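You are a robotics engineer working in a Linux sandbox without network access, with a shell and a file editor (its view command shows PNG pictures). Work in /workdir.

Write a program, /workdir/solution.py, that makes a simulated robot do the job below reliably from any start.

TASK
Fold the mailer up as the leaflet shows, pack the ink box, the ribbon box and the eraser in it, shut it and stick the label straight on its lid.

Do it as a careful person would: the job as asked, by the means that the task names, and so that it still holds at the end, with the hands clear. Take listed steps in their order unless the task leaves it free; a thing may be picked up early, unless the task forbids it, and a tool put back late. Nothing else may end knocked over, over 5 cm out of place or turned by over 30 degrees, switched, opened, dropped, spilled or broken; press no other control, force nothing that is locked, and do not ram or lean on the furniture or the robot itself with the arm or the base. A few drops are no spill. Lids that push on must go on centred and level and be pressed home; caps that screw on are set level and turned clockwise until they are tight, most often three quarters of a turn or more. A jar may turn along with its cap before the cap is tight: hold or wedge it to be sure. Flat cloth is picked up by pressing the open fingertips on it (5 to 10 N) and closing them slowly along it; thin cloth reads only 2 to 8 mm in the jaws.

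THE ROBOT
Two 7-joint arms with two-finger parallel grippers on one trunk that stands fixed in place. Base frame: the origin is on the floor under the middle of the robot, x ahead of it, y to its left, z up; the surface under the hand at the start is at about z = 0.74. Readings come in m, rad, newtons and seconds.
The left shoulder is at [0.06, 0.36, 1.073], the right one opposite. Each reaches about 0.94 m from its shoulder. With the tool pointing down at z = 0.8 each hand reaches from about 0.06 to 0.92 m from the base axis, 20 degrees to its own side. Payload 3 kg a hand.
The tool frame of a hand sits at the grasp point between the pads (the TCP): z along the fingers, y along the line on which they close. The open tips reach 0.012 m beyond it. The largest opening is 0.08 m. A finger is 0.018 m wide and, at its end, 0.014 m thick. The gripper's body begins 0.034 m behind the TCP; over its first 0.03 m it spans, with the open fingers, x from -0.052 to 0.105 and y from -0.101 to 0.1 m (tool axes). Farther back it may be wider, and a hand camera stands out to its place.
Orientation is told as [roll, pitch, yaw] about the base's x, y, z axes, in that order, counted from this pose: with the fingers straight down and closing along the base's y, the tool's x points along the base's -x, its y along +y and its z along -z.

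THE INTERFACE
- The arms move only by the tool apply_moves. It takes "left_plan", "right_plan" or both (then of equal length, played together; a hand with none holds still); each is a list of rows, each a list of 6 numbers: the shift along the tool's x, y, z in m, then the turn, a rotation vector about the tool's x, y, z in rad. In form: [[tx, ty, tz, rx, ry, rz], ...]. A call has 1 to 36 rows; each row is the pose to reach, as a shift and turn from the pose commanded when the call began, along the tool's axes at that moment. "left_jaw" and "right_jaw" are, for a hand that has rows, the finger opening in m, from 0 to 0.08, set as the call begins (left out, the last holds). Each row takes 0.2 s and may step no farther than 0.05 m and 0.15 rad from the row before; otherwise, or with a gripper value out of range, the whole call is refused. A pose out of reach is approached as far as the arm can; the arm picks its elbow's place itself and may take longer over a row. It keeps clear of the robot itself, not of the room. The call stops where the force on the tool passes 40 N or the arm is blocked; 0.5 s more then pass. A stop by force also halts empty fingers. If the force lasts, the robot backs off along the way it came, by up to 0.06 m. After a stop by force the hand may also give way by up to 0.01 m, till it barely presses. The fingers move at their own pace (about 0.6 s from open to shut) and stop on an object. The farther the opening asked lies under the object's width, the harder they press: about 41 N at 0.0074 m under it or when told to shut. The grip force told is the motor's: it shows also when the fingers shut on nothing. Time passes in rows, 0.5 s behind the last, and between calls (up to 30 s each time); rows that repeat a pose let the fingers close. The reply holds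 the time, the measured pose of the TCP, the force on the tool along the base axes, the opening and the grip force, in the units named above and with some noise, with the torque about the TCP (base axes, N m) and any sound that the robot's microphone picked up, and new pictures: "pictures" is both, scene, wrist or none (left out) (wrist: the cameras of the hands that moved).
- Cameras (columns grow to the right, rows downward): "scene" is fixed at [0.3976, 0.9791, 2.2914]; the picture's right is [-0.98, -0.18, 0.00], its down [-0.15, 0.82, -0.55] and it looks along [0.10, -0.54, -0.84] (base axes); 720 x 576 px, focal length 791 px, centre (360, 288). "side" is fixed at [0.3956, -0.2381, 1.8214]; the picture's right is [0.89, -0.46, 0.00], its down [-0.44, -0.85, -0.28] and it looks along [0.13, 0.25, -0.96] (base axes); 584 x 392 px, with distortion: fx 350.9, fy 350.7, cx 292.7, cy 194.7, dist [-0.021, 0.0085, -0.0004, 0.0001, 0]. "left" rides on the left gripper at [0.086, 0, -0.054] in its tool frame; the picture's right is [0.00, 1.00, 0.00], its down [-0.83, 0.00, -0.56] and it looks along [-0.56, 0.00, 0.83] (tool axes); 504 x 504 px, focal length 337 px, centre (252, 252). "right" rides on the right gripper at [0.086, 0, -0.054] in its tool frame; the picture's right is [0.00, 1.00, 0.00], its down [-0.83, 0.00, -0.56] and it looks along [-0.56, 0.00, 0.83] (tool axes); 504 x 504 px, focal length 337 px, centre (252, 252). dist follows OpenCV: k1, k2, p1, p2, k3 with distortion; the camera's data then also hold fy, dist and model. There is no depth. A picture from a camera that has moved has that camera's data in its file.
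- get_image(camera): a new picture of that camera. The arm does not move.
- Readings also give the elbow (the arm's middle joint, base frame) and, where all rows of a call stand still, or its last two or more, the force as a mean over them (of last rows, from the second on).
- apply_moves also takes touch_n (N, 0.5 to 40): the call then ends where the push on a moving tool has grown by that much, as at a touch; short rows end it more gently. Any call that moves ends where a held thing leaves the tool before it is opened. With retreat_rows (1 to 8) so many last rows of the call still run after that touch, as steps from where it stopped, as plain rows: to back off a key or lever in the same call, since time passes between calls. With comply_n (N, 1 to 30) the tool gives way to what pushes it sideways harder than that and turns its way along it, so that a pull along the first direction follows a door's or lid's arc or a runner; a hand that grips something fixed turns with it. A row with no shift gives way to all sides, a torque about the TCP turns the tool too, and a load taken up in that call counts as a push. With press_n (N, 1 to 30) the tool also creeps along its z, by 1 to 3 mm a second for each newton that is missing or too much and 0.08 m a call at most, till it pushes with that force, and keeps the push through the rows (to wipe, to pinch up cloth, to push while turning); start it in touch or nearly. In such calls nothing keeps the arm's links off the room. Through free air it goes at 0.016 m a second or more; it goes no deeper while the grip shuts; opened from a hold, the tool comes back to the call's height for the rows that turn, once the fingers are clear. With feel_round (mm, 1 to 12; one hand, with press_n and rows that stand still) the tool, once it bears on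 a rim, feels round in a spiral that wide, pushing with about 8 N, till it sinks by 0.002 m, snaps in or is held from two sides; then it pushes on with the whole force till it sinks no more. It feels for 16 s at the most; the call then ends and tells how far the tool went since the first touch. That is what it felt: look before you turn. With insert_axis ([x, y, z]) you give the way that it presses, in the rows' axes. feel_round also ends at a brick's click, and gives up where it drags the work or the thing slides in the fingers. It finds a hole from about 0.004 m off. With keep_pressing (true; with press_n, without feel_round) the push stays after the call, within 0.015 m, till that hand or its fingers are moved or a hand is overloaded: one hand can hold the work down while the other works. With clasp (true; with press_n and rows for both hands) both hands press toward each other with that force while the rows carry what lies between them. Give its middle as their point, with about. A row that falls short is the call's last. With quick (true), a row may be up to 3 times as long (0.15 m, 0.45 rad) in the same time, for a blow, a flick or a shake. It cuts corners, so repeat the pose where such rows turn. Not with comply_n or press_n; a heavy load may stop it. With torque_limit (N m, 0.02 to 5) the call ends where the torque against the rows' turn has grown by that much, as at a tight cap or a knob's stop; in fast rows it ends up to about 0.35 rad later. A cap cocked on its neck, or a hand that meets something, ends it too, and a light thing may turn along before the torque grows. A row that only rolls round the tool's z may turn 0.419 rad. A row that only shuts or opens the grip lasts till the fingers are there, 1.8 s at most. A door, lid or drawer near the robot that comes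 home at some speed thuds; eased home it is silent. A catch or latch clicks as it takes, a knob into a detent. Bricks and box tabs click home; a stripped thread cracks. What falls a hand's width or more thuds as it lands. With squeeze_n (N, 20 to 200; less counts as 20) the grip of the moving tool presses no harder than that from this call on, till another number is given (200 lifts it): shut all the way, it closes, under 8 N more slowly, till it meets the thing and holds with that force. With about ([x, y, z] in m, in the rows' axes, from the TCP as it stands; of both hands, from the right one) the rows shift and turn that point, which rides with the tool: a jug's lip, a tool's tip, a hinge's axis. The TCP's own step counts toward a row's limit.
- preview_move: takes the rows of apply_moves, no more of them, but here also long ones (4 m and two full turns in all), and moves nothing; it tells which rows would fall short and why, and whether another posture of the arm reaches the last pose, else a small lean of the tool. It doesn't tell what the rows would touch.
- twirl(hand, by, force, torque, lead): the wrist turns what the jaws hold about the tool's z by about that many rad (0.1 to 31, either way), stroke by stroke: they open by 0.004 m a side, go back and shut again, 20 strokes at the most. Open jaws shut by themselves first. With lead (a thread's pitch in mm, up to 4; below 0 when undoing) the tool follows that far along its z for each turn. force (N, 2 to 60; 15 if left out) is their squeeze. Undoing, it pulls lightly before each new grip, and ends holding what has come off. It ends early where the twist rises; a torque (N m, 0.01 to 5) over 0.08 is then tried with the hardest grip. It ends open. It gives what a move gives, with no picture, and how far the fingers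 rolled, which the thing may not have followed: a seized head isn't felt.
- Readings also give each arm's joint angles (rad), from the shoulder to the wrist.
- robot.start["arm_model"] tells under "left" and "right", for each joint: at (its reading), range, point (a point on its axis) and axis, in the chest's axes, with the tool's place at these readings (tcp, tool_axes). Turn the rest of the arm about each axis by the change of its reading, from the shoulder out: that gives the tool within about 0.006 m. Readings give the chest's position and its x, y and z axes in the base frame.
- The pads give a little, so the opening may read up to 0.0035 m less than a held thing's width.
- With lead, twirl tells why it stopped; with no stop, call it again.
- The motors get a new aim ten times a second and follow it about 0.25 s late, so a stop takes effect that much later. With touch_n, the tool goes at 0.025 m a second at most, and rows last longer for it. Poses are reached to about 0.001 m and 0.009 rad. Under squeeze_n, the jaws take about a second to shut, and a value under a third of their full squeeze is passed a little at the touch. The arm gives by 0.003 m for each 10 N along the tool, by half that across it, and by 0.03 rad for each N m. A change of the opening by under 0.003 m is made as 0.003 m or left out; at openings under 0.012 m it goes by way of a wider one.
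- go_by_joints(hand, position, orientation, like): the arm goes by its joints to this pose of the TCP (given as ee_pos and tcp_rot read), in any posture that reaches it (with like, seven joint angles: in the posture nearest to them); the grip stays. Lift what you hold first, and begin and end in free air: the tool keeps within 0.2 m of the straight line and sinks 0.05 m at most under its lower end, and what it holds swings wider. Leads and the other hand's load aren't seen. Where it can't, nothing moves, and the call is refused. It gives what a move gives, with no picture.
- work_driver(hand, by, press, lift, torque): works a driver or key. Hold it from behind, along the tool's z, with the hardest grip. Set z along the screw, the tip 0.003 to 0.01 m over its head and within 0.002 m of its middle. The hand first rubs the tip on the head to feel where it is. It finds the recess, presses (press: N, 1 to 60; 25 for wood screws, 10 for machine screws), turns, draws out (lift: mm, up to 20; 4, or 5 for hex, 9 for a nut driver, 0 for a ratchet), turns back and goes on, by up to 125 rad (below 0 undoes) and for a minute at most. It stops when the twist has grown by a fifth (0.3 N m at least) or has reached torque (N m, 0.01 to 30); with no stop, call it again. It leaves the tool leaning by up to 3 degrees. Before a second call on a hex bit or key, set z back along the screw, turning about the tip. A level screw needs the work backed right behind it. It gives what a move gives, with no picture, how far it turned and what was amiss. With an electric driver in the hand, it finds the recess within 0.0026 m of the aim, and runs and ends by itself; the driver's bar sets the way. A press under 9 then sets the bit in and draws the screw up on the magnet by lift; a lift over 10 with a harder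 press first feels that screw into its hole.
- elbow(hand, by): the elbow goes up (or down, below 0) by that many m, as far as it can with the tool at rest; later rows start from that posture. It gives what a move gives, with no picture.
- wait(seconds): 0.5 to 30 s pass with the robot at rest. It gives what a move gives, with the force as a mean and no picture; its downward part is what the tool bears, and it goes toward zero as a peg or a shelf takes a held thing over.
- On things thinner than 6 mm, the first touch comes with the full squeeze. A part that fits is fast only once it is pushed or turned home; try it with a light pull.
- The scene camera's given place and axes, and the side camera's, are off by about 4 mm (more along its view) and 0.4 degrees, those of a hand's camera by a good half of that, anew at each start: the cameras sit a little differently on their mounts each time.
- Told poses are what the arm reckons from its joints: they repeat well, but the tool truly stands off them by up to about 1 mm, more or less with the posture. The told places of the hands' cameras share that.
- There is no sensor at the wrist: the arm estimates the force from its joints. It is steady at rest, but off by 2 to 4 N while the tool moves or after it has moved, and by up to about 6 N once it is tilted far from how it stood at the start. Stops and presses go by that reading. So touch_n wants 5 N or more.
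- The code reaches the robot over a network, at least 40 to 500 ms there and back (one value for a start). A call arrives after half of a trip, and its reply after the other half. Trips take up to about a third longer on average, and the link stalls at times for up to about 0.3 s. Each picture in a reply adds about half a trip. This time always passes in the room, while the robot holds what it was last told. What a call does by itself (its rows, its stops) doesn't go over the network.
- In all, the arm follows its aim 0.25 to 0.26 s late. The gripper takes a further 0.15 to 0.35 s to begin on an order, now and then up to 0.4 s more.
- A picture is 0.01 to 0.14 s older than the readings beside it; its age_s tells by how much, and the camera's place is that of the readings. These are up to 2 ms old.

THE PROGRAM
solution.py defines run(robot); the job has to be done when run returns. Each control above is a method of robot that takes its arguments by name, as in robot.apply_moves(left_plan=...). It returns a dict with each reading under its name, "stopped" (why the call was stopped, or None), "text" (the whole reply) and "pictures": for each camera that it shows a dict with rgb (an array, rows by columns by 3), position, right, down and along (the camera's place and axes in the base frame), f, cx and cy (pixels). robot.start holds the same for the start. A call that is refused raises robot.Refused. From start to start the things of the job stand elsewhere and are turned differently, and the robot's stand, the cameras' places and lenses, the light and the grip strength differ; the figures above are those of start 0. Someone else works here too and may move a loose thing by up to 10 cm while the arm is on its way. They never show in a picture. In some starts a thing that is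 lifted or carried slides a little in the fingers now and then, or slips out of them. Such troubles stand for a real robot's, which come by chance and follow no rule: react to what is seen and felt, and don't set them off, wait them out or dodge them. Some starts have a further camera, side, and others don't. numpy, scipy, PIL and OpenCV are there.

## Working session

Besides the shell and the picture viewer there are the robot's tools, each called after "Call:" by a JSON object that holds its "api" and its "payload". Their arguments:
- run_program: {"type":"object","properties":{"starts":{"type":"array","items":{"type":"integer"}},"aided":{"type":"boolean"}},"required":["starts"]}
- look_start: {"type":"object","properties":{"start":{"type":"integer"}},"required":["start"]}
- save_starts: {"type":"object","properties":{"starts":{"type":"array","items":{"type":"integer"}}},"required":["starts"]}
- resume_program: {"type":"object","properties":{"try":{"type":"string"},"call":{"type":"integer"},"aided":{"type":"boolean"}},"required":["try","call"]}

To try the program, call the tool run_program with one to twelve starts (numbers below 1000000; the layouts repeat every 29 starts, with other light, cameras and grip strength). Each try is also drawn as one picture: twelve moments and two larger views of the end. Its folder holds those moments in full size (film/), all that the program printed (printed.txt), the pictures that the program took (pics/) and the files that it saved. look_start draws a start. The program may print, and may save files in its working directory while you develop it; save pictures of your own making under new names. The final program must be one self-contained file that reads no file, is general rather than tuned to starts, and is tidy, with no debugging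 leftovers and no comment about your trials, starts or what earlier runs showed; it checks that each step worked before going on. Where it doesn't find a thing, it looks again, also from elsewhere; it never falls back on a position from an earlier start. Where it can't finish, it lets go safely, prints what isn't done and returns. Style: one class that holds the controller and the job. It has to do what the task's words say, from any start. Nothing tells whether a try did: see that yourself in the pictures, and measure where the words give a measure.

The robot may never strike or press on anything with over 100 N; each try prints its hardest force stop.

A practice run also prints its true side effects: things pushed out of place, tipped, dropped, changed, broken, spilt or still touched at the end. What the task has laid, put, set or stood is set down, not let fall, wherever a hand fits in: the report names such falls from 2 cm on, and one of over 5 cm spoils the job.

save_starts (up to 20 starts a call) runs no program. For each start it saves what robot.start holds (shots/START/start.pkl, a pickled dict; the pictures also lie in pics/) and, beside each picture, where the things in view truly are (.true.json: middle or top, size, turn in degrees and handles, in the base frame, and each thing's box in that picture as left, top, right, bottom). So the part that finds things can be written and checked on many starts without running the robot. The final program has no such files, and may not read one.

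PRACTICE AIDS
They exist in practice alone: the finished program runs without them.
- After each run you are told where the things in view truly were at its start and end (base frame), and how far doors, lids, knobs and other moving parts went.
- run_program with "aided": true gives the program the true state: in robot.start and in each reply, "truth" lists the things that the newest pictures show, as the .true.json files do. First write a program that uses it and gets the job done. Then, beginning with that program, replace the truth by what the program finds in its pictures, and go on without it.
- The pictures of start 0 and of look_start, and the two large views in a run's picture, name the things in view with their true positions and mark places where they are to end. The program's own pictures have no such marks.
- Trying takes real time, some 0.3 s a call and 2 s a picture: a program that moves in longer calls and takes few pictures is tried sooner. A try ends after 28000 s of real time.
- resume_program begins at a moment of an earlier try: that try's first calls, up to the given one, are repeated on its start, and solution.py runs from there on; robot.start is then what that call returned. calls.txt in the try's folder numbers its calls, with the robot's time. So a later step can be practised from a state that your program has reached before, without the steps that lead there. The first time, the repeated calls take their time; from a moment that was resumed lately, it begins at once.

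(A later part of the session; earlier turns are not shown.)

Call:
{"api": "run_program", "payload": {"starts": [2,14,16,17,18,19,20,21,23,24,26,27], "aided": true}}

```text
start 2: the program ran to its end; ended at 641 s after 311 calls; force stops 0; side effects: none; picture: runs/111_start2/film.png
truly, at the start (base frame, m): mailer middle [0.476, 0.051, 0.741], turned 28.0 degrees; ink box middle [0.423, 0.411, 0.749], turned -11.0 degrees; mailer inside top [0.474, 0.054, 0.743], turned 28.0 degrees; ribbon box middle [0.545, 0.335, 0.748], turned 27.0 degrees; eraser middle [0.308, -0.22, 0.748], turned -180.0 degrees; label middle [0.375, -0.295, 0.799], turned -88.0 degrees; mailer right lid wing middle [0.491, 0.239, 0.741], turned to 0.0 degrees (shut 90.0, open 0.0); mailer tuck flap middle [0.365, 0.256, 0.741], turned to -0.0 degrees (shut 90.0, open 0.0); mailer lid middle [0.4, 0.19, 0.741], turned to -0.0 degrees (shut 90.0, open 0.0); mailer right back ear middle [0.537, 0.173, 0.741], turned to 0.0 degrees (shut 90.0, open 0.0); mailer back wall middle [0.438, 0.121, 0.741], turned to -0.0 degrees (shut 90.0, open 0.0); mailer left lid wing middle [0.31, 0.142, 0.741], turned to 0.0 degrees (shut 90.0, open 0.0); label feeder middle [0.413, -0.294, 0.775], turned -88.0 degrees; mailer front wall middle [0.514, -0.019, 0.741], turned to 0.0 degrees (shut 90.0, open 0.0); mailer right outer wall middle [0.583, 0.109, 0.741], turned to -0.0 degrees (shut 90.0, open 0.0); mailer right wall top middle [0.611, 0.124, 0.741], turned to -0.0 degrees (shut 90.0, open 0.0)
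truly, at the end (base frame, m): mailer middle [0.276, 0.051, 0.741], turned -58.0 degrees; ink box middle [0.423, 0.411, 0.749], turned -11.0 degrees; mailer inside top [0.279, 0.053, 0.743], turned -58.0 degrees; ribbon box middle [0.545, 0.335, 0.748], turned 27.0 degrees; eraser middle [0.535, -0.191, 0.748], turned 179.0 degrees; label middle [0.375, -0.295, 0.799], turned -88.0 degrees; mailer right lid wing middle [0.411, 0.014, 0.839], turned to 0.1 degrees (shut 90.0, open 0.0); mailer left lid wing middle [0.303, 0.189, 0.839], turned to -1.1 degrees (shut 90.0, open 0.0); mailer tuck flap middle [0.375, 0.113, 0.91], turned to 1.2 degrees (shut 90.0, open 0.0); mailer lid middle [0.357, 0.101, 0.838], turned to 12.8 degrees (shut 90.0, open 0.0); mailer left back ear middle [0.265, 0.156, 0.776], turned to 79.1 degrees (shut 90.0, open 0.0); mailer right back ear middle [0.391, -0.01, 0.765], turned to -1.2 degrees (shut 90.0, open 0.0); mailer left front ear middle [0.196, 0.114, 0.772], turned to 75.8 degrees (shut 90.0, open 0.0); mailer right front ear middle [0.283, -0.076, 0.767], turned to -13.5 degrees (shut 90.0, open 0.0); mailer right wall top middle [0.357, -0.079, 0.742], turned to -0.5 degrees (shut 90.0, open 0.0); mailer left wall top middle [0.195, 0.182, 0.742], turned to 0.0 degrees (shut 90.0, open 0.0)
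truly, parts that move: mailer right lid wing turns from 90 (shut) to 0 (open) degrees: 0 at the start, 0 to 0.1 on the way, 0.1 at the end; mailer tuck flap turns from 90 (shut) to 0 (open) degrees: -0 at the start, -0.1 to 7.7 on the way, 1.2 at the end; mailer lid turns from 90 (shut) to 0 (open) degrees: -0 at the start, -0 to 31 on the way, 12.8 at the end; mailer right back ear turns from 90 (shut) to 0 (open) degrees: 0 at the start, -2.2 to 0.1 on the way, -1.2 at the end; mailer back wall turns from 90 (shut) to 0 (open) degrees: -0 at the start, -0 to 63.4 on the way, 59.9 at the end; mailer left lid wing turns from 90 (shut) to 0 (open) degrees: 0 at the start, -1.1 to 0 on the way, -1.1 at the end; mailer front wall turns from 90 (shut) to 0 (open) degrees: 0 at the start, 0 to 150.7 on the way, 80.5 at the end; mailer right outer wall turns from 90 (shut) to 0 (open) degrees: -0 at the start, -0.1 to 0.2 on the way, 0.1 at the end
trouble: a pose is out of reach
trouble: a pose is out of reach
trouble: a pose is out of reach
trouble: a pose is out of reach
trouble: the step did not work
not done: turn ears in, roll sides, pack items, shut lid, stick label

start 14: the program ran to its end; ended at 142 s after 74 calls; force stops 0; side effects: none; picture: runs/111_start14/film.png
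truly, at the start (base frame, m): mailer middle [0.488, 0.113, 0.741], turned 155.0 degrees; ink box middle [0.525, 0.386, 0.749], turned -8.0 degrees; mailer inside top [0.486, 0.109, 0.743], turned 155.0 degrees; ribbon box middle [0.374, 0.342, 0.748], turned 57.0 degrees; eraser middle [0.431, -0.217, 0.748], turned 18.0 degrees; label middle [0.549, -0.191, 0.799], turned -124.0 degrees; mailer left lid wing middle [0.513, -0.074, 0.741], turned to 0.0 degrees (shut 90.0, open 0.0); mailer lid middle [0.42, -0.03, 0.741], turned to -0.0 degrees (shut 90.0, open 0.0); mailer left back ear middle [0.556, -0.006, 0.741], turned to 0.0 degrees (shut 90.0, open 0.0); mailer back wall middle [0.454, 0.04, 0.741], turned to -0.0 degrees (shut 90.0, open 0.0); mailer tuck flap middle [0.389, -0.098, 0.741], turned to -0.0 degrees (shut 90.0, open 0.0); label feeder middle [0.58, -0.212, 0.775], turned -124.0 degrees; mailer left outer wall middle [0.598, 0.061, 0.741], turned to -0.0 degrees (shut 90.0, open 0.0); mailer right lid wing middle [0.327, 0.013, 0.741], turned to 0.0 degrees (shut 90.0, open 0.0); mailer left wall top middle [0.627, 0.048, 0.741], turned to -0.0 degrees (shut 90.0, open 0.0); mailer right back ear middle [0.353, 0.09, 0.741], turned to 0.0 degrees (shut 90.0, open 0.0)
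truly, at the end (base frame, m): mailer middle [0.469, 0.284, 0.742], turned 174.0 degrees; ink box middle [0.496, 0.53, 0.749], turned -8.0 degrees; mailer inside top [0.469, 0.28, 0.743], turned 174.0 degrees; ribbon box middle [0.388, 0.516, 0.748], turned 57.0 degrees; eraser middle [0.51, -0.35, 0.748], turned 18.0 degrees; label middle [0.549, -0.191, 0.799], turned -124.0 degrees; mailer right front ear middle [0.366, 0.375, 0.742], turned to 0.0 degrees (shut 90.0, open 0.0); mailer right wall top middle [0.316, 0.301, 0.742], turned to 0.1 degrees (shut 90.0, open 0.0); mailer right inner wall middle [0.285, 0.305, 0.742], turned to -0.0 degrees (shut 90.0, open 0.0); mailer right outer wall middle [0.348, 0.298, 0.741], turned to 0.0 degrees (shut 90.0, open 0.0); mailer left back ear middle [0.572, 0.194, 0.742], turned to -0.0 degrees (shut 90.0, open 0.0); mailer left wall top middle [0.622, 0.267, 0.742], turned to 0.1 degrees (shut 90.0, open 0.0); mailer left inner wall middle [0.653, 0.264, 0.742], turned to -0.0 degrees (shut 90.0, open 0.0); mailer left outer wall middle [0.59, 0.271, 0.741], turned to -0.0 degrees (shut 90.0, open 0.0); mailer left lid wing middle [0.554, 0.115, 0.742], turned to 0.0 degrees (shut 90.0, open 0.0); mailer front wall middle [0.478, 0.364, 0.742], turned to 0.0 degrees (shut 90.0, open 0.0)
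truly, parts that move: mailer left lid wing turns from 90 (shut) to 0 (open) degrees: 0 at the start, 0 to 0 on the way, 0 at the end; mailer lid turns from 90 (shut) to 0 (open) degrees: -0 at the start, -0 to -0 on the way, -0 at the end; mailer left back ear turns from 90 (shut) to 0 (open) degrees: 0 at the start, 0 to 0.1 on the way, -0 at the end; mailer back wall turns from 90 (shut) to 0 (open) degrees: -0 at the start, -0 to -0 on the way, -0 at the end; mailer tuck flap turns from 90 (shut) to 0 (open) degrees: -0 at the start, -0 to -0 on the way, -0 at the end; mailer left outer wall turns from 90 (shut) to 0 (open) degrees: -0 at the start, -0 to -0 on the way, -0 at the end; mailer right lid wing turns from 90 (shut) to 0 (open) degrees: 0 at the start, 0 to 0 on the way, 0 at the end; mailer left wall top turns from 90 (shut) to 0 (open) degrees: -0 at the start, -0 to 0.1 on the way, 0.1 at the end
trouble: a pose is out of reach
trouble: a pose is out of reach
not done: prepare, raise walls, turn ears in, roll sides, pack items, shut lid, stick label

start 16: the program ran to its end; ended at 1080 s after 528 calls; force stops 0; side effects: none; picture: runs/111_start16/film.png
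truly, at the start (base frame, m): mailer middle [0.454, -0.014, 0.741], turned -85.0 degrees; ink box middle [0.584, 0.256, 0.749], turned -146.0 degrees; mailer inside top [0.458, -0.014, 0.743], turned -85.0 degrees; ribbon box middle [0.611, 0.391, 0.748], turned 67.0 degrees; eraser middle [0.57, -0.343, 0.748], turned -16.0 degrees; label middle [0.652, -0.262, 0.799], turned -79.0 degrees; label feeder middle [0.689, -0.254, 0.775], turned -79.0 degrees; mailer right lid wing middle [0.621, -0.103, 0.741], turned to 0.0 degrees (shut 90.0, open 0.0); mailer right back ear middle [0.542, -0.12, 0.741], turned to 0.0 degrees (shut 90.0, open 0.0); mailer right inner wall middle [0.469, -0.198, 0.741], turned to -0.0 degrees (shut 90.0, open 0.0); mailer left lid wing middle [0.604, 0.101, 0.741], turned to 0.0 degrees (shut 90.0, open 0.0); mailer right wall top middle [0.467, -0.168, 0.741], turned to -0.0 degrees (shut 90.0, open 0.0); leaflet middle [0.882, -0.057, 0.873], turned -95.0 degrees; mailer left back ear middle [0.523, 0.104, 0.741], turned to 0.0 degrees (shut 90.0, open 0.0); mailer right outer wall middle [0.464, -0.136, 0.741], turned to -0.0 degrees (shut 90.0, open 0.0); mailer left inner wall middle [0.439, 0.17, 0.741], turned to -0.0 degrees (shut 90.0, open 0.0)
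truly, at the end (base frame, m): mailer middle [0.486, 0.077, 0.741], turned -86.0 degrees; ink box middle [0.49, 0.118, 0.752], turned -176.0 degrees; mailer inside top [0.49, 0.077, 0.743], turned -86.0 degrees; ribbon box middle [0.489, 0.035, 0.751], turned -177.0 degrees; eraser middle [0.491, 0.073, 0.751], turned 4.0 degrees; label middle [0.489, 0.056, 0.798], turned -86.0 degrees; label feeder middle [0.689, -0.254, 0.775], turned -79.0 degrees; mailer left wall top middle [0.48, 0.167, 0.799], turned to 87.9 degrees (shut 90.0, open 0.0); mailer left outer wall middle [0.48, 0.17, 0.77], turned to 89.5 degrees (shut 90.0, open 0.0); mailer left back ear middle [0.509, 0.169, 0.768], turned to 89.4 degrees (shut 90.0, open 0.0); mailer left inner wall middle [0.48, 0.163, 0.771], turned to 91.3 degrees (shut 90.0, open 0.0); mailer left front ear middle [0.451, 0.165, 0.769], turned to 89.4 degrees (shut 90.0, open 0.0); mailer left lid wing middle [0.482, 0.154, 0.776], turned to 103.2 degrees (shut 90.0, open 0.0); mailer right wall top middle [0.493, -0.013, 0.799], turned to 87.2 degrees (shut 90.0, open 0.0)
truly, parts that move: mailer right lid wing turns from 90 (shut) to 0 (open) degrees: 0 at the start, 0 to 172 on the way, 90.4 at the end; mailer right back ear turns from 90 (shut) to 0 (open) degrees: 0 at the start, -2.1 to 148.3 on the way, 89.4 at the end; mailer right inner wall turns from 90 (shut) to 0 (open) degrees: -0 at the start, -0.1 to 154.6 on the way, 92.1 at the end; mailer left lid wing turns from 90 (shut) to 0 (open) degrees: 0 at the start, 0 to 172 on the way, 103.2 at the end; mailer right wall top turns from 90 (shut) to 0 (open) degrees: -0 at the start, -1.6 to 90.2 on the way, 87.2 at the end; mailer left back ear turns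 from 90 (shut) to 0 (open) degrees: 0 at the start, -1.3 to 146.1 on the way, 89.4 at the end; mailer right outer wall turns from 90 (shut) to 0 (open) degrees: -0 at the start, -0 to 90.4 on the way, 89.5 at the end; mailer left inner wall turns from 90 (shut) to 0 (open) degrees: -0 at the start, -0 to 154.6 on the way, 91.3 at the end
done

start 17: the program ran to its end; ended at 1260 s after 532 calls; force stops 0; side effects: none; picture: runs/111_start17/film.png
truly, at the start (base frame, m): mailer middle [0.514, 0.064, 0.741], turned -177.0 degrees; ink box middle [0.388, 0.25, 0.749], turned 12.0 degrees; mailer inside top [0.514, 0.06, 0.743], turned -177.0 degrees; ribbon box middle [0.536, 0.371, 0.748], turned 109.0 degrees; eraser middle [0.383, -0.298, 0.748], turned 40.0 degrees; label middle [0.53, -0.31, 0.799], turned -90.0 degrees; label feeder middle [0.567, -0.31, 0.775], turned -90.0 degrees; mailer tuck flap middle [0.527, -0.169, 0.741], turned to -0.0 degrees (shut 90.0, open 0.0); mailer left lid wing middle [0.625, -0.089, 0.741], turned to 0.0 degrees (shut 90.0, open 0.0); mailer lid middle [0.523, -0.094, 0.741], turned to -0.0 degrees (shut 90.0, open 0.0); mailer left back ear middle [0.63, -0.009, 0.741], turned to 0.0 degrees (shut 90.0, open 0.0); mailer back wall middle [0.518, -0.016, 0.741], turned to -0.0 degrees (shut 90.0, open 0.0); mailer right lid wing middle [0.42, -0.1, 0.741], turned to 0.0 degrees (shut 90.0, open 0.0); mailer front wall middle [0.51, 0.144, 0.741], turned to 0.0 degrees (shut 90.0, open 0.0); mailer right front ear middle [0.398, 0.136, 0.741], turned to -0.0 degrees (shut 90.0, open 0.0); mailer left outer wall middle [0.636, 0.07, 0.741], turned to -0.0 degrees (shut 90.0, open 0.0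)
truly, at the end (base frame, m): mailer middle [0.485, 0.064, 0.741], turned -84.0 degrees; ink box middle [0.485, 0.105, 0.752], turned 5.0 degrees; mailer inside top [0.489, 0.064, 0.743], turned -84.0 degrees; ribbon box middle [0.488, 0.019, 0.751], turned -173.0 degrees; eraser middle [0.485, 0.058, 0.751], turned 6.0 degrees; label middle [0.489, 0.042, 0.798], turned -84.0 degrees; label feeder middle [0.567, -0.31, 0.775], turned -90.0 degrees; mailer left wall top middle [0.477, 0.153, 0.799], turned to 87.6 degrees (shut 90.0, open 0.0); mailer left outer wall middle [0.476, 0.157, 0.77], turned to 89.5 degrees (shut 90.0, open 0.0); mailer left back ear middle [0.505, 0.156, 0.768], turned to 89.4 degrees (shut 90.0, open 0.0); mailer left inner wall middle [0.477, 0.15, 0.771], turned to 91.6 degrees (shut 90.0, open 0.0); mailer left front ear middle [0.447, 0.15, 0.769], turned to 89.4 degrees (shut 90.0, open 0.0); mailer left lid wing middle [0.479, 0.141, 0.776], turned to 103.2 degrees (shut 90.0, open 0.0); mailer right wall top middle [0.494, -0.026, 0.799], turned to 87.1 degrees (shut 90.0, open 0.0)
truly, parts that move: mailer tuck flap turns from 90 (shut) to 0 (open) degrees: -0 at the start, -2.5 to 112.4 on the way, 88 at the end; mailer left lid wing turns from 90 (shut) to 0 (open) degrees: 0 at the start, 0 to 172 on the way, 103.2 at the end; mailer lid turns from 90 (shut) to 0 (open) degrees: -0 at the start, -58.3 to 91.5 on the way, 91.5 at the end; mailer left back ear turns from 90 (shut) to 0 (open) degrees: 0 at the start, 0 to 147.3 on the way, 89.4 at the end; mailer back wall turns from 90 (shut) to 0 (open) degrees: -0 at the start, -0 to 91.3 on the way, 91.2 at the end; mailer right lid wing turns from 90 (shut) to 0 (open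) degrees: 0 at the start, -0.4 to 168.3 on the way, 89.8 at the end; mailer front wall turns from 90 (shut) to 0 (open) degrees: 0 at the start, 0 to 151.3 on the way, 89.3 at the end; mailer right front ear turns from 90 (shut) to 0 (open) degrees: -0 at the start, -35.8 to 143.8 on the way, 89.4 at the end
done

start 18: the program ran to its end; ended at 1158 s after 571 calls; force stops 0; side effects: none; picture: runs/111_start18/film.png
truly, at the start (base frame, m): mailer middle [0.45, -0.082, 0.741], turned -54.0 degrees; ink box middle [0.52, 0.305, 0.749], turned -77.0 degrees; mailer inside top [0.454, -0.079, 0.743], turned -54.0 degrees; ribbon box middle [0.592, 0.185, 0.748], turned 103.0 degrees; eraser middle [0.362, -0.421, 0.748], turned -57.0 degrees; label middle [0.535, -0.394, 0.799], turned -76.0 degrees; label feeder middle [0.572, -0.386, 0.775], turned -76.0 degrees; mailer right inner wall middle [0.558, -0.232, 0.741], turned to -0.0 degrees (shut 90.0, open 0.0); mailer right wall top middle [0.54, -0.206, 0.741], turned to -0.0 degrees (shut 90.0, open 0.0); mailer right outer wall middle [0.522, -0.181, 0.741], turned to -0.0 degrees (shut 90.0, open 0.0); mailer right front ear middle [0.452, -0.219, 0.741], turned to -0.0 degrees (shut 90.0, open 0.0); mailer right back ear middle [0.58, -0.127, 0.741], turned to 0.0 degrees (shut 90.0, open 0.0); mailer left lid wing middle [0.519, 0.094, 0.741], turned to 0.0 degrees (shut 90.0, open 0.0); mailer left back ear middle [0.448, 0.055, 0.741], turned to 0.0 degrees (shut 90.0, open 0.0); mailer front wall middle [0.386, -0.128, 0.741], turned to 0.0 degrees (shut 90.0, open 0.0); mailer lid middle [0.579, 0.011, 0.741], turned to -0.0 degrees (shut 90.0, open 0.0)
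truly, at the end (base frame, m): mailer middle [0.487, 0.036, 0.741], turned -86.0 degrees; ink box middle [0.483, 0.076, 0.752], turned 5.0 degrees; mailer inside top [0.491, 0.036, 0.743], turned -86.0 degrees; ribbon box middle [0.489, -0.005, 0.751], turned -176.0 degrees; label middle [0.49, 0.015, 0.798], turned -85.0 degrees; label feeder middle [0.572, -0.386, 0.775], turned -76.0 degrees; mailer left wall top middle [0.48, 0.126, 0.799], turned to 88.8 degrees (shut 90.0, open 0.0); mailer left outer wall middle [0.48, 0.129, 0.77], turned to 89.5 degrees (shut 90.0, open 0.0); mailer left back ear middle [0.508, 0.128, 0.768], turned to 89.4 degrees (shut 90.0, open 0.0); mailer left inner wall middle [0.48, 0.122, 0.771], turned to 90.5 degrees (shut 90.0, open 0.0); mailer left front ear middle [0.451, 0.123, 0.769], turned to 89.4 degrees (shut 90.0, open 0.0); mailer left lid wing middle [0.482, 0.113, 0.776], turned to 103.3 degrees (shut 90.0, open 0.0); mailer right wall top middle [0.494, -0.054, 0.799], turned to 87.0 degrees (shut 90.0, open 0.0); mailer right outer wall middle [0.494, -0.057, 0.77], turned to 89.5 degrees (shut 90.0, open 0.0); mailer right front ear middle [0.464, -0.056, 0.769], turned to 89.4 degrees (shut 90.0, open 0.0); mailer right inner wall middle [0.493, -0.05, 0.771], turned to 92.3 degrees (shut 90.0, open 0.0)
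truly, parts that move: mailer right inner wall turns from 90 (shut) to 0 (open) degrees: -0 at the start, -0.1 to 154.5 on the way, 92.3 at the end; mailer right wall top turns from 90 (shut) to 0 (open) degrees: -0 at the start, -0.6 to 90 on the way, 87 at the end; mailer right outer wall turns from 90 (shut) to 0 (open) degrees: -0 at the start, -0 to 90.5 on the way, 89.5 at the end; mailer right front ear turns from 90 (shut) to 0 (open) degrees: -0 at the start, -40.4 to 148.2 on the way, 89.4 at the end; mailer right back ear turns from 90 (shut) to 0 (open) degrees: 0 at the start, -2.2 to 143.6 on the way, 89.4 at the end; mailer left lid wing turns from 90 (shut) to 0 (open) degrees: 0 at the start, 0 to 172 on the way, 103.3 at the end; mailer left back ear turns from 90 (shut) to 0 (open) degrees: 0 at the start, -1.3 to 151.2 on the way, 89.4 at the end; mailer front wall turns from 90 (shut) to 0 (open) degrees: 0 at the start, 0 to 152.5 on the way, 89.3 at the end
trouble: the ribbon box was not caught
done

start 19: the program ran to its end; ended at 1207 s after 584 calls; force stops 0; side effects: none; picture: runs/111_start19/film.png
truly, at the start (base frame, m): mailer middle [0.509, -0.154, 0.741], turned -111.0 degrees; ink box middle [0.475, 0.297, 0.749], turned 147.0 degrees; mailer inside top [0.512, -0.155, 0.743], turned -111.0 degrees; ribbon box middle [0.425, 0.112, 0.748], turned -18.0 degrees; eraser middle [0.514, -0.454, 0.748], turned -138.0 degrees; label middle [0.645, -0.428, 0.799], turned -75.0 degrees; mailer right inner wall middle [0.441, -0.326, 0.741], turned to -0.0 degrees (shut 90.0, open 0.0); mailer right wall top middle [0.453, -0.297, 0.741], turned to -0.0 degrees (shut 90.0, open 0.0); mailer right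 back ear middle [0.541, -0.287, 0.741], turned to 0.0 degrees (shut 90.0, open 0.0); mailer right outer wall middle [0.464, -0.267, 0.741], turned to -0.0 degrees (shut 90.0, open 0.0); mailer right lid wing middle [0.619, -0.307, 0.741], turned to 0.0 degrees (shut 90.0, open 0.0); label feeder middle [0.681, -0.418, 0.775], turned -75.0 degrees; mailer right front ear middle [0.394, -0.23, 0.741], turned to -0.0 degrees (shut 90.0, open 0.0); mailer left front ear middle [0.476, -0.021, 0.741], turned to -0.0 degrees (shut 90.0, open 0.0); mailer back wall middle [0.583, -0.183, 0.741], turned to -0.0 degrees (shut 90.0, open 0.0); mailer lid middle [0.656, -0.211, 0.741], turned to -0.0 degrees (shut 90.0, open 0.0)
truly, at the end (base frame, m): mailer middle [0.508, 0.034, 0.741], turned -85.0 degrees; ink box middle [0.505, 0.075, 0.752], turned -174.0 degrees; mailer inside top [0.512, 0.035, 0.743], turned -85.0 degrees; ribbon box middle [0.512, -0.011, 0.751], turned 5.0 degrees; eraser middle [0.507, 0.03, 0.751], turned -174.0 degrees; label middle [0.511, 0.012, 0.798], turned -84.0 degrees; label feeder middle [0.682, -0.418, 0.775], turned -75.0 degrees; mailer left wall top middle [0.499, 0.124, 0.799], turned to 87.3 degrees (shut 90.0, open 0.0); mailer left outer wall middle [0.499, 0.127, 0.77], turned to 89.5 degrees (shut 90.0, open 0.0); mailer left back ear middle [0.528, 0.127, 0.768], turned to 89.4 degrees (shut 90.0, open 0.0); mailer left inner wall middle [0.5, 0.12, 0.771], turned to 91.9 degrees (shut 90.0, open 0.0); mailer left front ear middle [0.47, 0.121, 0.769], turned to 89.4 degrees (shut 90.0, open 0.0); mailer left lid wing middle [0.501, 0.111, 0.776], turned to 103.2 degrees (shut 90.0, open 0.0); mailer right wall top middle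 [0.516, -0.056, 0.799], turned to 87.4 degrees (shut 90.0, open 0.0); mailer right front ear middle [0.487, -0.058, 0.769], turned to 89.4 degrees (shut 90.0, open 0.0); mailer right outer wall middle [0.516, -0.059, 0.77], turned to 89.5 degrees (shut 90.0, open 0.0)
truly, parts that move: mailer right inner wall turns from 90 (shut) to 0 (open) degrees: -0 at the start, -0.1 to 154.6 on the way, 91.8 at the end; mailer right wall top turns from 90 (shut) to 0 (open) degrees: -0 at the start, -1.5 to 90.3 on the way, 87.4 at the end; mailer right back ear turns from 90 (shut) to 0 (open) degrees: 0 at the start, -1.4 to 148.9 on the way, 89.4 at the end; mailer right outer wall turns from 90 (shut) to 0 (open) degrees: -0 at the start, -0 to 90.5 on the way, 89.5 at the end; mailer right lid wing turns from 90 (shut) to 0 (open) degrees: 0 at the start, 0 to 172 on the way, 90.5 at the end; mailer right front ear turns from 90 (shut) to 0 (open) degrees: -0 at the start, -42.2 to 144.7 on the way, 89.4 at the end; mailer left front ear turns from 90 (shut) to 0 (open) degrees: -0 at the start, -42.2 to 148.4 on the way, 89.4 at the end; mailer back wall turns from 90 (shut) to 0 (open) degrees: -0 at the start, -0 to 91.2 on the way, 91.2 at the end
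done

start 20: the program ran to its end; ended at 1189 s after 572 calls; force stops 0; side effects: none; picture: runs/111_start20/film.png
truly, at the start (base frame, m): mailer middle [0.679, 0.073, 0.741], turned 75.0 degrees; ink box middle [0.432, 0.384, 0.749], turned -138.0 degrees; mailer inside top [0.676, 0.074, 0.743], turned 75.0 degrees; ribbon box middle [0.682, 0.363, 0.748], turned 106.0 degrees; eraser middle [0.42, -0.148, 0.748], turned -71.0 degrees; label middle [0.51, -0.316, 0.799], turned -57.0 degrees; label feeder middle [0.541, -0.296, 0.775], turned -57.0 degrees; mailer left inner wall middle [0.63, -0.105, 0.741], turned to -0.0 degrees (shut 90.0, open 0.0); mailer left wall top middle [0.638, -0.075, 0.741], turned to -0.0 degrees (shut 90.0, open 0.0); mailer left back ear middle [0.574, -0.014, 0.741], turned to 0.0 degrees (shut 90.0, open 0.0); mailer left outer wall middle [0.647, -0.045, 0.741], turned to -0.0 degrees (shut 90.0, open 0.0); mailer left lid wing middle [0.499, 0.016, 0.741], turned to 0.0 degrees (shut 90.0, open 0.0); mailer right lid wing middle [0.554, 0.214, 0.741], turned to 0.0 degrees (shut 90.0, open 0.0); mailer left front ear middle [0.725, -0.056, 0.741], turned to -0.0 degrees (shut 90.0, open 0.0); mailer right back ear middle [0.634, 0.202, 0.741], turned to 0.0 degrees (shut 90.0, open 0.0); mailer tuck flap middle [0.455, 0.135, 0.741], turned to -0.0 degrees (shut 90.0, open 0.0)
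truly, at the end (base frame, m): mailer middle [0.504, 0.09, 0.741], turned -87.0 degrees; ink box middle [0.505, 0.131, 0.752], turned -176.0 degrees; mailer inside top [0.508, 0.09, 0.743], turned -87.0 degrees; ribbon box middle [0.503, 0.047, 0.751], turned -177.0 degrees; eraser middle [0.505, 0.088, 0.751], turned 4.0 degrees; label middle [0.506, 0.07, 0.798], turned -86.0 degrees; label feeder middle [0.541, -0.296, 0.775], turned -57.0 degrees; mailer left wall top middle [0.5, 0.18, 0.799], turned to 87.8 degrees (shut 90.0, open 0.0); mailer left outer wall middle [0.499, 0.184, 0.77], turned to 89.5 degrees (shut 90.0, open 0.0); mailer left inner wall middle [0.5, 0.177, 0.771], turned to 91.5 degrees (shut 90.0, open 0.0); mailer left back ear middle [0.528, 0.182, 0.768], turned to 89.4 degrees (shut 90.0, open 0.0); mailer left lid wing middle [0.501, 0.167, 0.776], turned to 103.3 degrees (shut 90.0, open 0.0)
truly, parts that move: mailer left inner wall turns from 90 (shut) to 0 (open) degrees: -0 at the start, -0 to 154.6 on the way, 91.5 at the end; mailer left wall top turns from 90 (shut) to 0 (open) degrees: -0 at the start, -0.6 to 90.1 on the way, 87.8 at the end; mailer left back ear turns from 90 (shut) to 0 (open) degrees: 0 at the start, -0.8 to 145.9 on the way, 89.4 at the end; mailer left outer wall turns from 90 (shut) to 0 (open) degrees: -0 at the start, -0 to 90.4 on the way, 89.5 at the end; mailer left lid wing turns from 90 (shut) to 0 (open) degrees: 0 at the start, 0 to 172 on the way, 103.3 at the end; mailer right lid wing turns from 90 (shut) to 0 (open) degrees: 0 at the start, -1.4 to 172 on the way, 90.8 at the end; mailer left front ear turns from 90 (shut) to 0 (open) degrees: -0 at the start, -33.4 to 147.4 on the way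, 89.4 at the end; mailer right back ear turns from 90 (shut) to 0 (open) degrees: 0 at the start, -0.8 to 147.4 on the way, 89.4 at the end
done

start 21: the program ran to its end; ended at 1242 s after 576 calls; force stops 0; side effects: none; picture: runs/111_start21/film.png
truly, at the start (base frame, m): mailer middle [0.463, -0.05, 0.741], turned -19.0 degrees; ink box middle [0.431, 0.293, 0.749], turned -175.0 degrees; mailer inside top [0.465, -0.046, 0.743], turned -19.0 degrees; ribbon box middle [0.598, 0.248, 0.748], turned -90.0 degrees; eraser middle [0.61, -0.281, 0.748], turned -3.0 degrees; label middle [0.481, -0.416, 0.799], turned -74.0 degrees; mailer tuck flap middle [0.538, 0.171, 0.741], turned to -0.0 degrees (shut 90.0, open 0.0); label feeder middle [0.517, -0.406, 0.775], turned -74.0 degrees; mailer lid middle [0.514, 0.1, 0.741], turned to -0.0 degrees (shut 90.0, open 0.0); mailer right front ear middle [0.545, -0.16, 0.741], turned to -0.0 degrees (shut 90.0, open 0.0); mailer right lid wing middle [0.612, 0.068, 0.741], turned to 0.0 degrees (shut 90.0, open 0.0); mailer left lid wing middle [0.417, 0.133, 0.741], turned to 0.0 degrees (shut 90.0, open 0.0); mailer back wall middle [0.489, 0.026, 0.741], turned to -0.0 degrees (shut 90.0, open 0.0); mailer front wall middle [0.438, -0.126, 0.741], turned to 0.0 degrees (shut 90.0, open 0.0); mailer right outer wall middle [0.579, -0.089, 0.741], turned to -0.0 degrees (shut 90.0, open 0.0); mailer right wall top middle [0.609, -0.099, 0.741], turned to -0.0 degrees (shut 90.0, open 0.0)
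truly, at the end (base frame, m): mailer middle [0.471, 0.034, 0.741], turned -84.0 degrees; ink box middle [0.47, 0.074, 0.752], turned -173.0 degrees; mailer inside top [0.475, 0.034, 0.743], turned -84.0 degrees; ribbon box middle [0.473, -0.009, 0.751], turned 5.0 degrees; eraser middle [0.475, 0.031, 0.751], turned -174.0 degrees; label middle [0.474, 0.012, 0.798], turned -84.0 degrees; label feeder middle [0.517, -0.406, 0.775], turned -74.0 degrees; mailer left wall top middle [0.462, 0.123, 0.799], turned to 87.8 degrees (shut 90.0, open 0.0); mailer left outer wall middle [0.462, 0.127, 0.77], turned to 89.5 degrees (shut 90.0, open 0.0); mailer left back ear middle [0.49, 0.126, 0.768], turned to 89.4 degrees (shut 90.0, open 0.0); mailer left inner wall middle [0.462, 0.12, 0.771], turned to 91.4 degrees (shut 90.0, open 0.0); mailer left lid wing middle [0.464, 0.111, 0.776], turned to 103.2 degrees (shut 90.0, open 0.0); mailer left front ear middle [0.433, 0.12, 0.769], turned to 89.4 degrees (shut 90.0, open 0.0); mailer right wall top middle [0.479, -0.056, 0.799], turned to 87.2 degrees (shut 90.0, open 0.0); mailer right outer wall middle [0.48, -0.06, 0.77], turned to 89.5 degrees (shut 90.0, open 0.0); mailer right front ear middle [0.45, -0.059, 0.769], turned to 89.4 degrees (shut 90.0, open 0.0)
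truly, parts that move: mailer tuck flap turns from 90 (shut) to 0 (open) degrees: -0 at the start, -2.6 to 111.8 on the way, 88 at the end; mailer lid turns from 90 (shut) to 0 (open) degrees: -0 at the start, -57.6 to 91.5 on the way, 91.5 at the end; mailer right front ear turns from 90 (shut) to 0 (open) degrees: -0 at the start, -33.2 to 144.2 on the way, 89.4 at the end; mailer right lid wing turns from 90 (shut) to 0 (open) degrees: 0 at the start, -0.1 to 169.7 on the way, 88.9 at the end; mailer left lid wing turns from 90 (shut) to 0 (open) degrees: 0 at the start, 0 to 172 on the way, 103.2 at the end; mailer back wall turns from 90 (shut) to 0 (open) degrees: -0 at the start, -0 to 91.3 on the way, 91.2 at the end; mailer front wall turns from 90 (shut) to 0 (open) degrees: 0 at the start, 0 to 150.6 on the way, 89.3 at the end; mailer right outer wall turns from 90 (shut) to 0 (open) degrees: -0 at the start, -0 to 90.5 on the way, 89.5 at the end
done

start 23: the program ran to its end; ended at 1189 s after 577 calls; force stops 0; side effects: none; picture: runs/111_start23/film.png
truly, at the start (base frame, m): mailer middle [0.483, 0.024, 0.741], turned -17.0 degrees; ink box middle [0.526, 0.379, 0.749], turned -5.0 degrees; mailer inside top [0.484, 0.028, 0.743], turned -17.0 degrees; ribbon box middle [0.393, 0.361, 0.748], turned 154.0 degrees; eraser middle [0.435, -0.188, 0.748], turned 58.0 degrees; label middle [0.545, -0.194, 0.799], turned -108.0 degrees; mailer left lid wing middle [0.43, 0.206, 0.741], turned to 0.0 degrees (shut 90.0, open 0.0); mailer tuck flap middle [0.55, 0.247, 0.741], turned to -0.0 degrees (shut 90.0, open 0.0); label feeder middle [0.581, -0.205, 0.775], turned -108.0 degrees; mailer lid middle [0.529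, 0.176, 0.741], turned to -0.0 degrees (shut 90.0, open 0.0); mailer left back ear middle [0.398, 0.132, 0.741], turned to 0.0 degrees (shut 90.0, open 0.0); mailer right front ear middle [0.568, -0.084, 0.741], turned to -0.0 degrees (shut 90.0, open 0.0); mailer right inner wall middle [0.66, -0.03, 0.741], turned to -0.0 degrees (shut 90.0, open 0.0); mailer back wall middle [0.506, 0.101, 0.741], turned to -0.0 degrees (shut 90.0, open 0.0); mailer right wall top middle [0.63, -0.021, 0.741], turned to -0.0 degrees (shut 90.0, open 0.0); mailer right outer wall middle [0.599, -0.011, 0.741], turned to -0.0 degrees (shut 90.0, open 0.0)
truly, at the end (base frame, m): mailer middle [0.467, 0.164, 0.741], turned -85.0 degrees; ink box middle [0.469, 0.205, 0.752], turned 3.0 degrees; mailer inside top [0.471, 0.165, 0.743], turned -85.0 degrees; ribbon box middle [0.472, 0.12, 0.751], turned -174.0 degrees; eraser middle [0.467, 0.161, 0.751], turned 5.0 degrees; label middle [0.469, 0.145, 0.798], turned -84.0 degrees; label feeder middle [0.581, -0.205, 0.775], turned -108.0 degrees; mailer left wall top middle [0.459, 0.254, 0.799], turned to 87.9 degrees (shut 90.0, open 0.0); mailer left outer wall middle [0.459, 0.258, 0.77], turned to 89.5 degrees (shut 90.0, open 0.0); mailer left back ear middle [0.488, 0.257, 0.768], turned to 89.4 degrees (shut 90.0, open 0.0); mailer left inner wall middle [0.459, 0.251, 0.771], turned to 91.4 degrees (shut 90.0, open 0.0); mailer left lid wing middle [0.461, 0.242, 0.776], turned to 103.2 degrees (shut 90.0, open 0.0); mailer left front ear middle [0.43, 0.252, 0.769], turned to 89.4 degrees (shut 90.0, open 0.0)
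truly, parts that move: mailer left lid wing turns from 90 (shut) to 0 (open) degrees: 0 at the start, 0 to 172 on the way, 103.2 at the end; mailer tuck flap turns from 90 (shut) to 0 (open) degrees: -0 at the start, -2.5 to 111.9 on the way, 88 at the end; mailer lid turns from 90 (shut) to 0 (open) degrees: -0 at the start, -57.7 to 91.5 on the way, 91.5 at the end; mailer left back ear turns from 90 (shut) to 0 (open) degrees: 0 at the start, -0.4 to 146 on the way, 89.4 at the end; mailer right front ear turns from 90 (shut) to 0 (open) degrees: -0 at the start, -32.9 to 144.6 on the way, 89.4 at the end; mailer right inner wall turns from 90 (shut) to 0 (open) degrees: -0 at the start, -0.1 to 154.5 on the way, 92.5 at the end; mailer back wall turns from 90 (shut) to 0 (open) degrees: -0 at the start, -0 to 91.3 on the way, 91.2 at the end; mailer right wall top turns from 90 (shut) to 0 (open) degrees: -0 at the start, -1.5 to 89.6 on the way, 86.8 at the end
done

start 24: the program ran to its end; ended at 1114 s after 558 calls; force stops 0; side effects: none; picture: runs/111_start24/film.png
truly, at the start (base frame, m): mailer middle [0.348, -0.107, 0.741], turned -74.0 degrees; ink box middle [0.369, 0.189, 0.749], turned 75.0 degrees; mailer inside top [0.352, -0.106, 0.743], turned -74.0 degrees; ribbon box middle [0.52, 0.143, 0.748], turned 113.0 degrees; eraser middle [0.239, -0.312, 0.748], turned 71.0 degrees; label middle [0.518, -0.308, 0.799], turned -70.0 degrees; label feeder middle [0.553, -0.296, 0.775], turned -70.0 degrees; mailer left lid wing middle [0.472, 0.036, 0.741], turned to 0.0 degrees (shut 90.0, open 0.0); mailer left back ear middle [0.392, 0.023, 0.741], turned to 0.0 degrees (shut 90.0, open 0.0); mailer right inner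 wall middle [0.4, -0.284, 0.741], turned to -0.0 degrees (shut 90.0, open 0.0); mailer lid middle [0.501, -0.063, 0.741], turned to -0.0 degrees (shut 90.0, open 0.0); mailer tuck flap middle [0.572, -0.042, 0.741], turned to -0.0 degrees (shut 90.0, open 0.0); mailer right wall top middle [0.391, -0.255, 0.741], turned to -0.0 degrees (shut 90.0, open 0.0); mailer back wall middle [0.425, -0.084, 0.741], turned to -0.0 degrees (shut 90.0, open 0.0); mailer left outer wall middle [0.314, 0.01, 0.741], turned to -0.0 degrees (shut 90.0, open 0.0); mailer right back ear middle [0.455, -0.193, 0.741], turned to 0.0 degrees (shut 90.0, open 0.0)
truly, at the end (base frame, m): mailer middle [0.372, 0.049, 0.741], turned -89.0 degrees; ink box middle [0.374, 0.09, 0.752], turned -178.0 degrees; mailer inside top [0.376, 0.049, 0.743], turned -89.0 degrees; ribbon box middle [0.375, 0.006, 0.751], turned -180.0 degrees; eraser middle [0.239, -0.312, 0.748], turned 71.0 degrees; label middle [0.518, -0.308, 0.799], turned -70.0 degrees; mailer tuck flap middle [0.484, 0.052, 0.908], turned to -1.4 degrees (shut 90.0, open 0.0); mailer left lid wing middle [0.446, 0.153, 0.843], turned to 0.0 degrees (shut 90.0, open 0.0); mailer right lid wing middle [0.45, -0.052, 0.843], turned to 0.0 degrees (shut 90.0, open 0.0); mailer lid middle [0.448, 0.051, 0.843], turned to -27.4 degrees (shut 90.0, open 0.0); leaflet middle [0.782, 0.008, 0.873], turned -92.0 degrees; label feeder middle [0.553, -0.296, 0.775], turned -70.0 degrees; mailer left wall top middle [0.37, 0.139, 0.799], turned to 89.3 degrees (shut 90.0, open 0.0); mailer right wall top middle [0.374, -0.041, 0.799], turned to 88.5 degrees (shut 90.0, open 0.0); mailer back wall middle [0.424, 0.05, 0.77], turned to 89.2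 degrees (shut 90.0, open 0.0); mailer left back ear middle [0.399, 0.14, 0.769], turned to 89.4 degrees (shut 90.0, open 0.0)
truly, parts that move: mailer left lid wing turns from 90 (shut) to 0 (open) degrees: 0 at the start, 0 to 0 on the way, 0 at the end; mailer left back ear turns from 90 (shut) to 0 (open) degrees: 0 at the start, -0.6 to 147.1 on the way, 89.4 at the end; mailer right inner wall turns from 90 (shut) to 0 (open) degrees: -0 at the start, -0.1 to 154.5 on the way, 90.7 at the end; mailer lid turns from 90 (shut) to 0 (open) degrees: -0 at the start, -58.2 to 37.5 on the way, -27.4 at the end; mailer tuck flap turns from 90 (shut) to 0 (open) degrees: -0 at the start, -2.6 to 8.8 on the way, -1.4 at the end; mailer right wall top turns from 90 (shut) to 0 (open) degrees: -0 at the start, -0.5 to 91.2 on the way, 88.5 at the end; mailer back wall turns from 90 (shut) to 0 (open) degrees: -0 at the start, -0 to 89.3 on the way, 89.2 at the end; mailer left outer wall turns from 90 (shut) to 0 (open) degrees: -0 at the start, -0 to 90.5 on the way, 89.5 at the end
trouble: a pose is out of reach
trouble: the ribbon box was not caught
trouble: a pose is out of reach
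trouble: a pose is out of reach
trouble: a pose is out of reach
trouble: a pose is out of reach
trouble: a pose is out of reach
trouble: the eraser could not be packed
not done: pack items, shut lid, stick label

start 26: the program ran to its end; ended at 431 s after 216 calls; force stops 0; side effects: none; picture: runs/111_start26/film.png
truly, at the start (base frame, m): mailer middle [0.333, 0.085, 0.741], turned -101.0 degrees; ink box middle [0.45, 0.395, 0.749], turned 92.0 degrees; mailer inside top [0.337, 0.085, 0.743], turned -101.0 degrees; ribbon box middle [0.617, 0.31, 0.748], turned -163.0 degrees; eraser middle [0.339, -0.237, 0.748], turned 115.0 degrees; label middle [0.522, -0.169, 0.799], turned -93.0 degrees; mailer right lid wing middle [0.468, -0.047, 0.741], turned to 0.0 degrees (shut 90.0, open 0.0); label feeder middle [0.559, -0.171, 0.775], turned -93.0 degrees; mailer right back ear middle [0.388, -0.04, 0.741], turned to 0.0 degrees (shut 90.0, open 0.0); mailer lid middle [0.488, 0.054, 0.741], turned to -0.0 degrees (shut 90.0, open 0.0); mailer tuck flap middle [0.562, 0.039, 0.741], turned to -0.0 degrees (shut 90.0, open 0.0); mailer back wall middle [0.412, 0.07, 0.741], turned to -0.0 degrees (shut 90.0, open 0.0); mailer right outer wall middle [0.309, -0.034, 0.741], turned to -0.0 degrees (shut 90.0, open 0.0); mailer right wall top middle [0.302, -0.065, 0.741], turned to -0.0 degrees (shut 90.0, open 0.0); mailer right inner wall middle [0.296, -0.096, 0.741], turned to -0.0 degrees (shut 90.0, open 0.0); mailer left lid wing middle [0.509, 0.155, 0.741], turned to 0.0 degrees (shut 90.0, open 0.0)
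truly, at the end (base frame, m): mailer middle [0.319, 0.11, 0.741], turned -90.0 degrees; ink box middle [0.419, 0.438, 0.749], turned 82.0 degrees; mailer inside top [0.323, 0.11, 0.743], turned -90.0 degrees; ribbon box middle [0.651, 0.371, 0.748], turned -163.0 degrees; eraser middle [0.339, -0.237, 0.748], turned 115.0 degrees; label middle [0.522, -0.169, 0.799], turned -93.0 degrees; mailer left front ear middle [0.24, 0.222, 0.742], turned to 0.0 degrees (shut 90.0, open 0.0); mailer left wall top middle [0.319, 0.264, 0.742], turned to 0.1 degrees (shut 90.0, open 0.0); mailer left inner wall middle [0.319, 0.295, 0.742], turned to 0.0 degrees (shut 90.0, open 0.0); mailer left outer wall middle [0.319, 0.232, 0.741], turned to -0.0 degrees (shut 90.0, open 0.0); mailer right back ear middle [0.398, -0.003, 0.742], turned to 0.0 degrees (shut 90.0, open 0.0); mailer right wall top middle [0.32, -0.044, 0.742], turned to 0.1 degrees (shut 90.0, open 0.0); mailer right inner wall middle [0.32, -0.075, 0.742], turned to 0.0 degrees (shut 90.0, open 0.0); mailer right outer wall middle [0.32, -0.012, 0.741], turned to -0.0 degrees (shut 90.0, open 0.0); mailer right lid wing middle [0.478, 0.007, 0.742], turned to 0.1 degrees (shut 90.0, open 0.0); mailer front wall middle [0.24, 0.109, 0.742], turned to 0.0 degrees (shut 90.0, open 0.0)
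truly, parts that move: mailer right lid wing turns from 90 (shut) to 0 (open) degrees: 0 at the start, 0 to 0.1 on the way, 0.1 at the end; mailer right back ear turns from 90 (shut) to 0 (open) degrees: 0 at the start, 0 to 0.1 on the way, 0 at the end; mailer lid turns from 90 (shut) to 0 (open) degrees: -0 at the start, -0 to -0 on the way, 0 at the end; mailer tuck flap turns from 90 (shut) to 0 (open) degrees: -0 at the start, -0 to -0 on the way, 0 at the end; mailer back wall turns from 90 (shut) to 0 (open) degrees: -0 at the start, -0 to -0 on the way, -0 at the end; mailer right outer wall turns from 90 (shut) to 0 (open) degrees: -0 at the start, -0 to -0 on the way, -0 at the end; mailer right wall top turns from 90 (shut) to 0 (open) degrees: -0 at the start, -0 to 0.1 on the way, 0.1 at the end; mailer right inner wall turns from 90 (shut) to 0 (open) degrees: -0 at the start, -0 to -0 on the way, 0 at the end
trouble: no room to take hold of the blank
trouble: no room to take hold of the blank
trouble: the blank could not be brought to a clear place
trouble: a pose is out of reach
not done: prepare, raise walls, turn ears in, roll sides, pack items, shut lid, stick label

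start 27: the program ran to its end; ended at 1388 s after 674 calls; force stops 0; side effects: none; picture: runs/111_start27/film.png
truly, at the start (base frame, m): mailer middle [0.411, 0.074, 0.741], turned -140.0 degrees; ink box middle [0.429, 0.342, 0.749], turned 23.0 degrees; mailer inside top [0.414, 0.071, 0.743], turned -140.0 degrees; ribbon box middle [0.596, 0.353, 0.748], turned -35.0 degrees; eraser middle [0.301, -0.212, 0.748], turned 48.0 degrees; label middle [0.487, -0.239, 0.799], turned -107.0 degrees; label feeder middle [0.523, -0.25, 0.775], turned -107.0 degrees; mailer tuck flap middle [0.562, -0.104, 0.741], turned to -0.0 degrees (shut 90.0, open 0.0); mailer right lid wing middle [0.436, -0.114, 0.741], turned to 0.0 degrees (shut 90.0, open 0.0); mailer left front ear middle [0.445, 0.206, 0.741], turned to -0.0 degrees (shut 90.0, open 0.0); mailer lid middle [0.514, -0.047, 0.741], turned to -0.0 degrees (shut 90.0, open 0.0); mailer left wall top middle [0.528, 0.173, 0.741], turned to -0.0 degrees (shut 90.0, open 0.0); mailer left outer wall middle [0.504, 0.153, 0.741], turned to -0.0 degrees (shut 90.0, open 0.0); mailer left inner wall middle [0.552, 0.194, 0.741], turned to -0.0 degrees (shut 90.0, open 0.0); mailer back wall middle [0.463, 0.013, 0.741], turned to -0.0 degrees (shut 90.0, open 0.0); mailer right back ear middle [0.376, -0.059, 0.741], turned to 0.0 degrees (shut 90.0, open 0.0)
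truly, at the end (base frame, m): mailer middle [0.405, 0.104, 0.741], turned -85.0 degrees; ink box middle [0.401, 0.144, 0.752], turned 6.0 degrees; mailer inside top [0.409, 0.104, 0.743], turned -85.0 degrees; ribbon box middle [0.406, 0.058, 0.751], turned 5.0 degrees; eraser middle [0.406, 0.099, 0.751], turned 6.0 degrees; label middle [0.408, 0.083, 0.798], turned -85.0 degrees; label feeder middle [0.523, -0.25, 0.775], turned -107.0 degrees; mailer left wall top middle [0.397, 0.193, 0.799], turned to 87.8 degrees (shut 90.0, open 0.0); mailer left back ear middle [0.425, 0.196, 0.768], turned to 89.4 degrees (shut 90.0, open 0.0); mailer left outer wall middle [0.397, 0.197, 0.77], turned to 89.5 degrees (shut 90.0, open 0.0); mailer left inner wall middle [0.397, 0.19, 0.771], turned to 91.4 degrees (shut 90.0, open 0.0); mailer left lid wing middle [0.399, 0.181, 0.776], turned to 103.2 degrees (shut 90.0, open 0.0); mailer left front ear middle [0.368, 0.191, 0.769], turned to 89.4 degrees (shut 90.0, open 0.0)
truly, parts that move: mailer tuck flap turns from 90 (shut) to 0 (open) degrees: -0 at the start, -2.6 to 113.7 on the way, 88 at the end; mailer right lid wing turns from 90 (shut) to 0 (open) degrees: 0 at the start, -0.2 to 172 on the way, 100.2 at the end; mailer left front ear turns from 90 (shut) to 0 (open) degrees: -0 at the start, -34.1 to 148 on the way, 89.4 at the end; mailer lid turns from 90 (shut) to 0 (open) degrees: -0 at the start, -58.3 to 91.5 on the way, 91.5 at the end; mailer left wall top turns from 90 (shut) to 0 (open) degrees: -0 at the start, -0.4 to 90.4 on the way, 87.8 at the end; mailer left outer wall turns from 90 (shut) to 0 (open) degrees: -0 at the start, -0 to 90.5 on the way, 89.5 at the end; mailer left inner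 wall turns from 90 (shut) to 0 (open) degrees: -0 at the start, -0 to 154.4 on the way, 91.4 at the end; mailer back wall turns from 90 (shut) to 0 (open) degrees: -0 at the start, -0 to 91.3 on the way, 91.2 at the end
done
```

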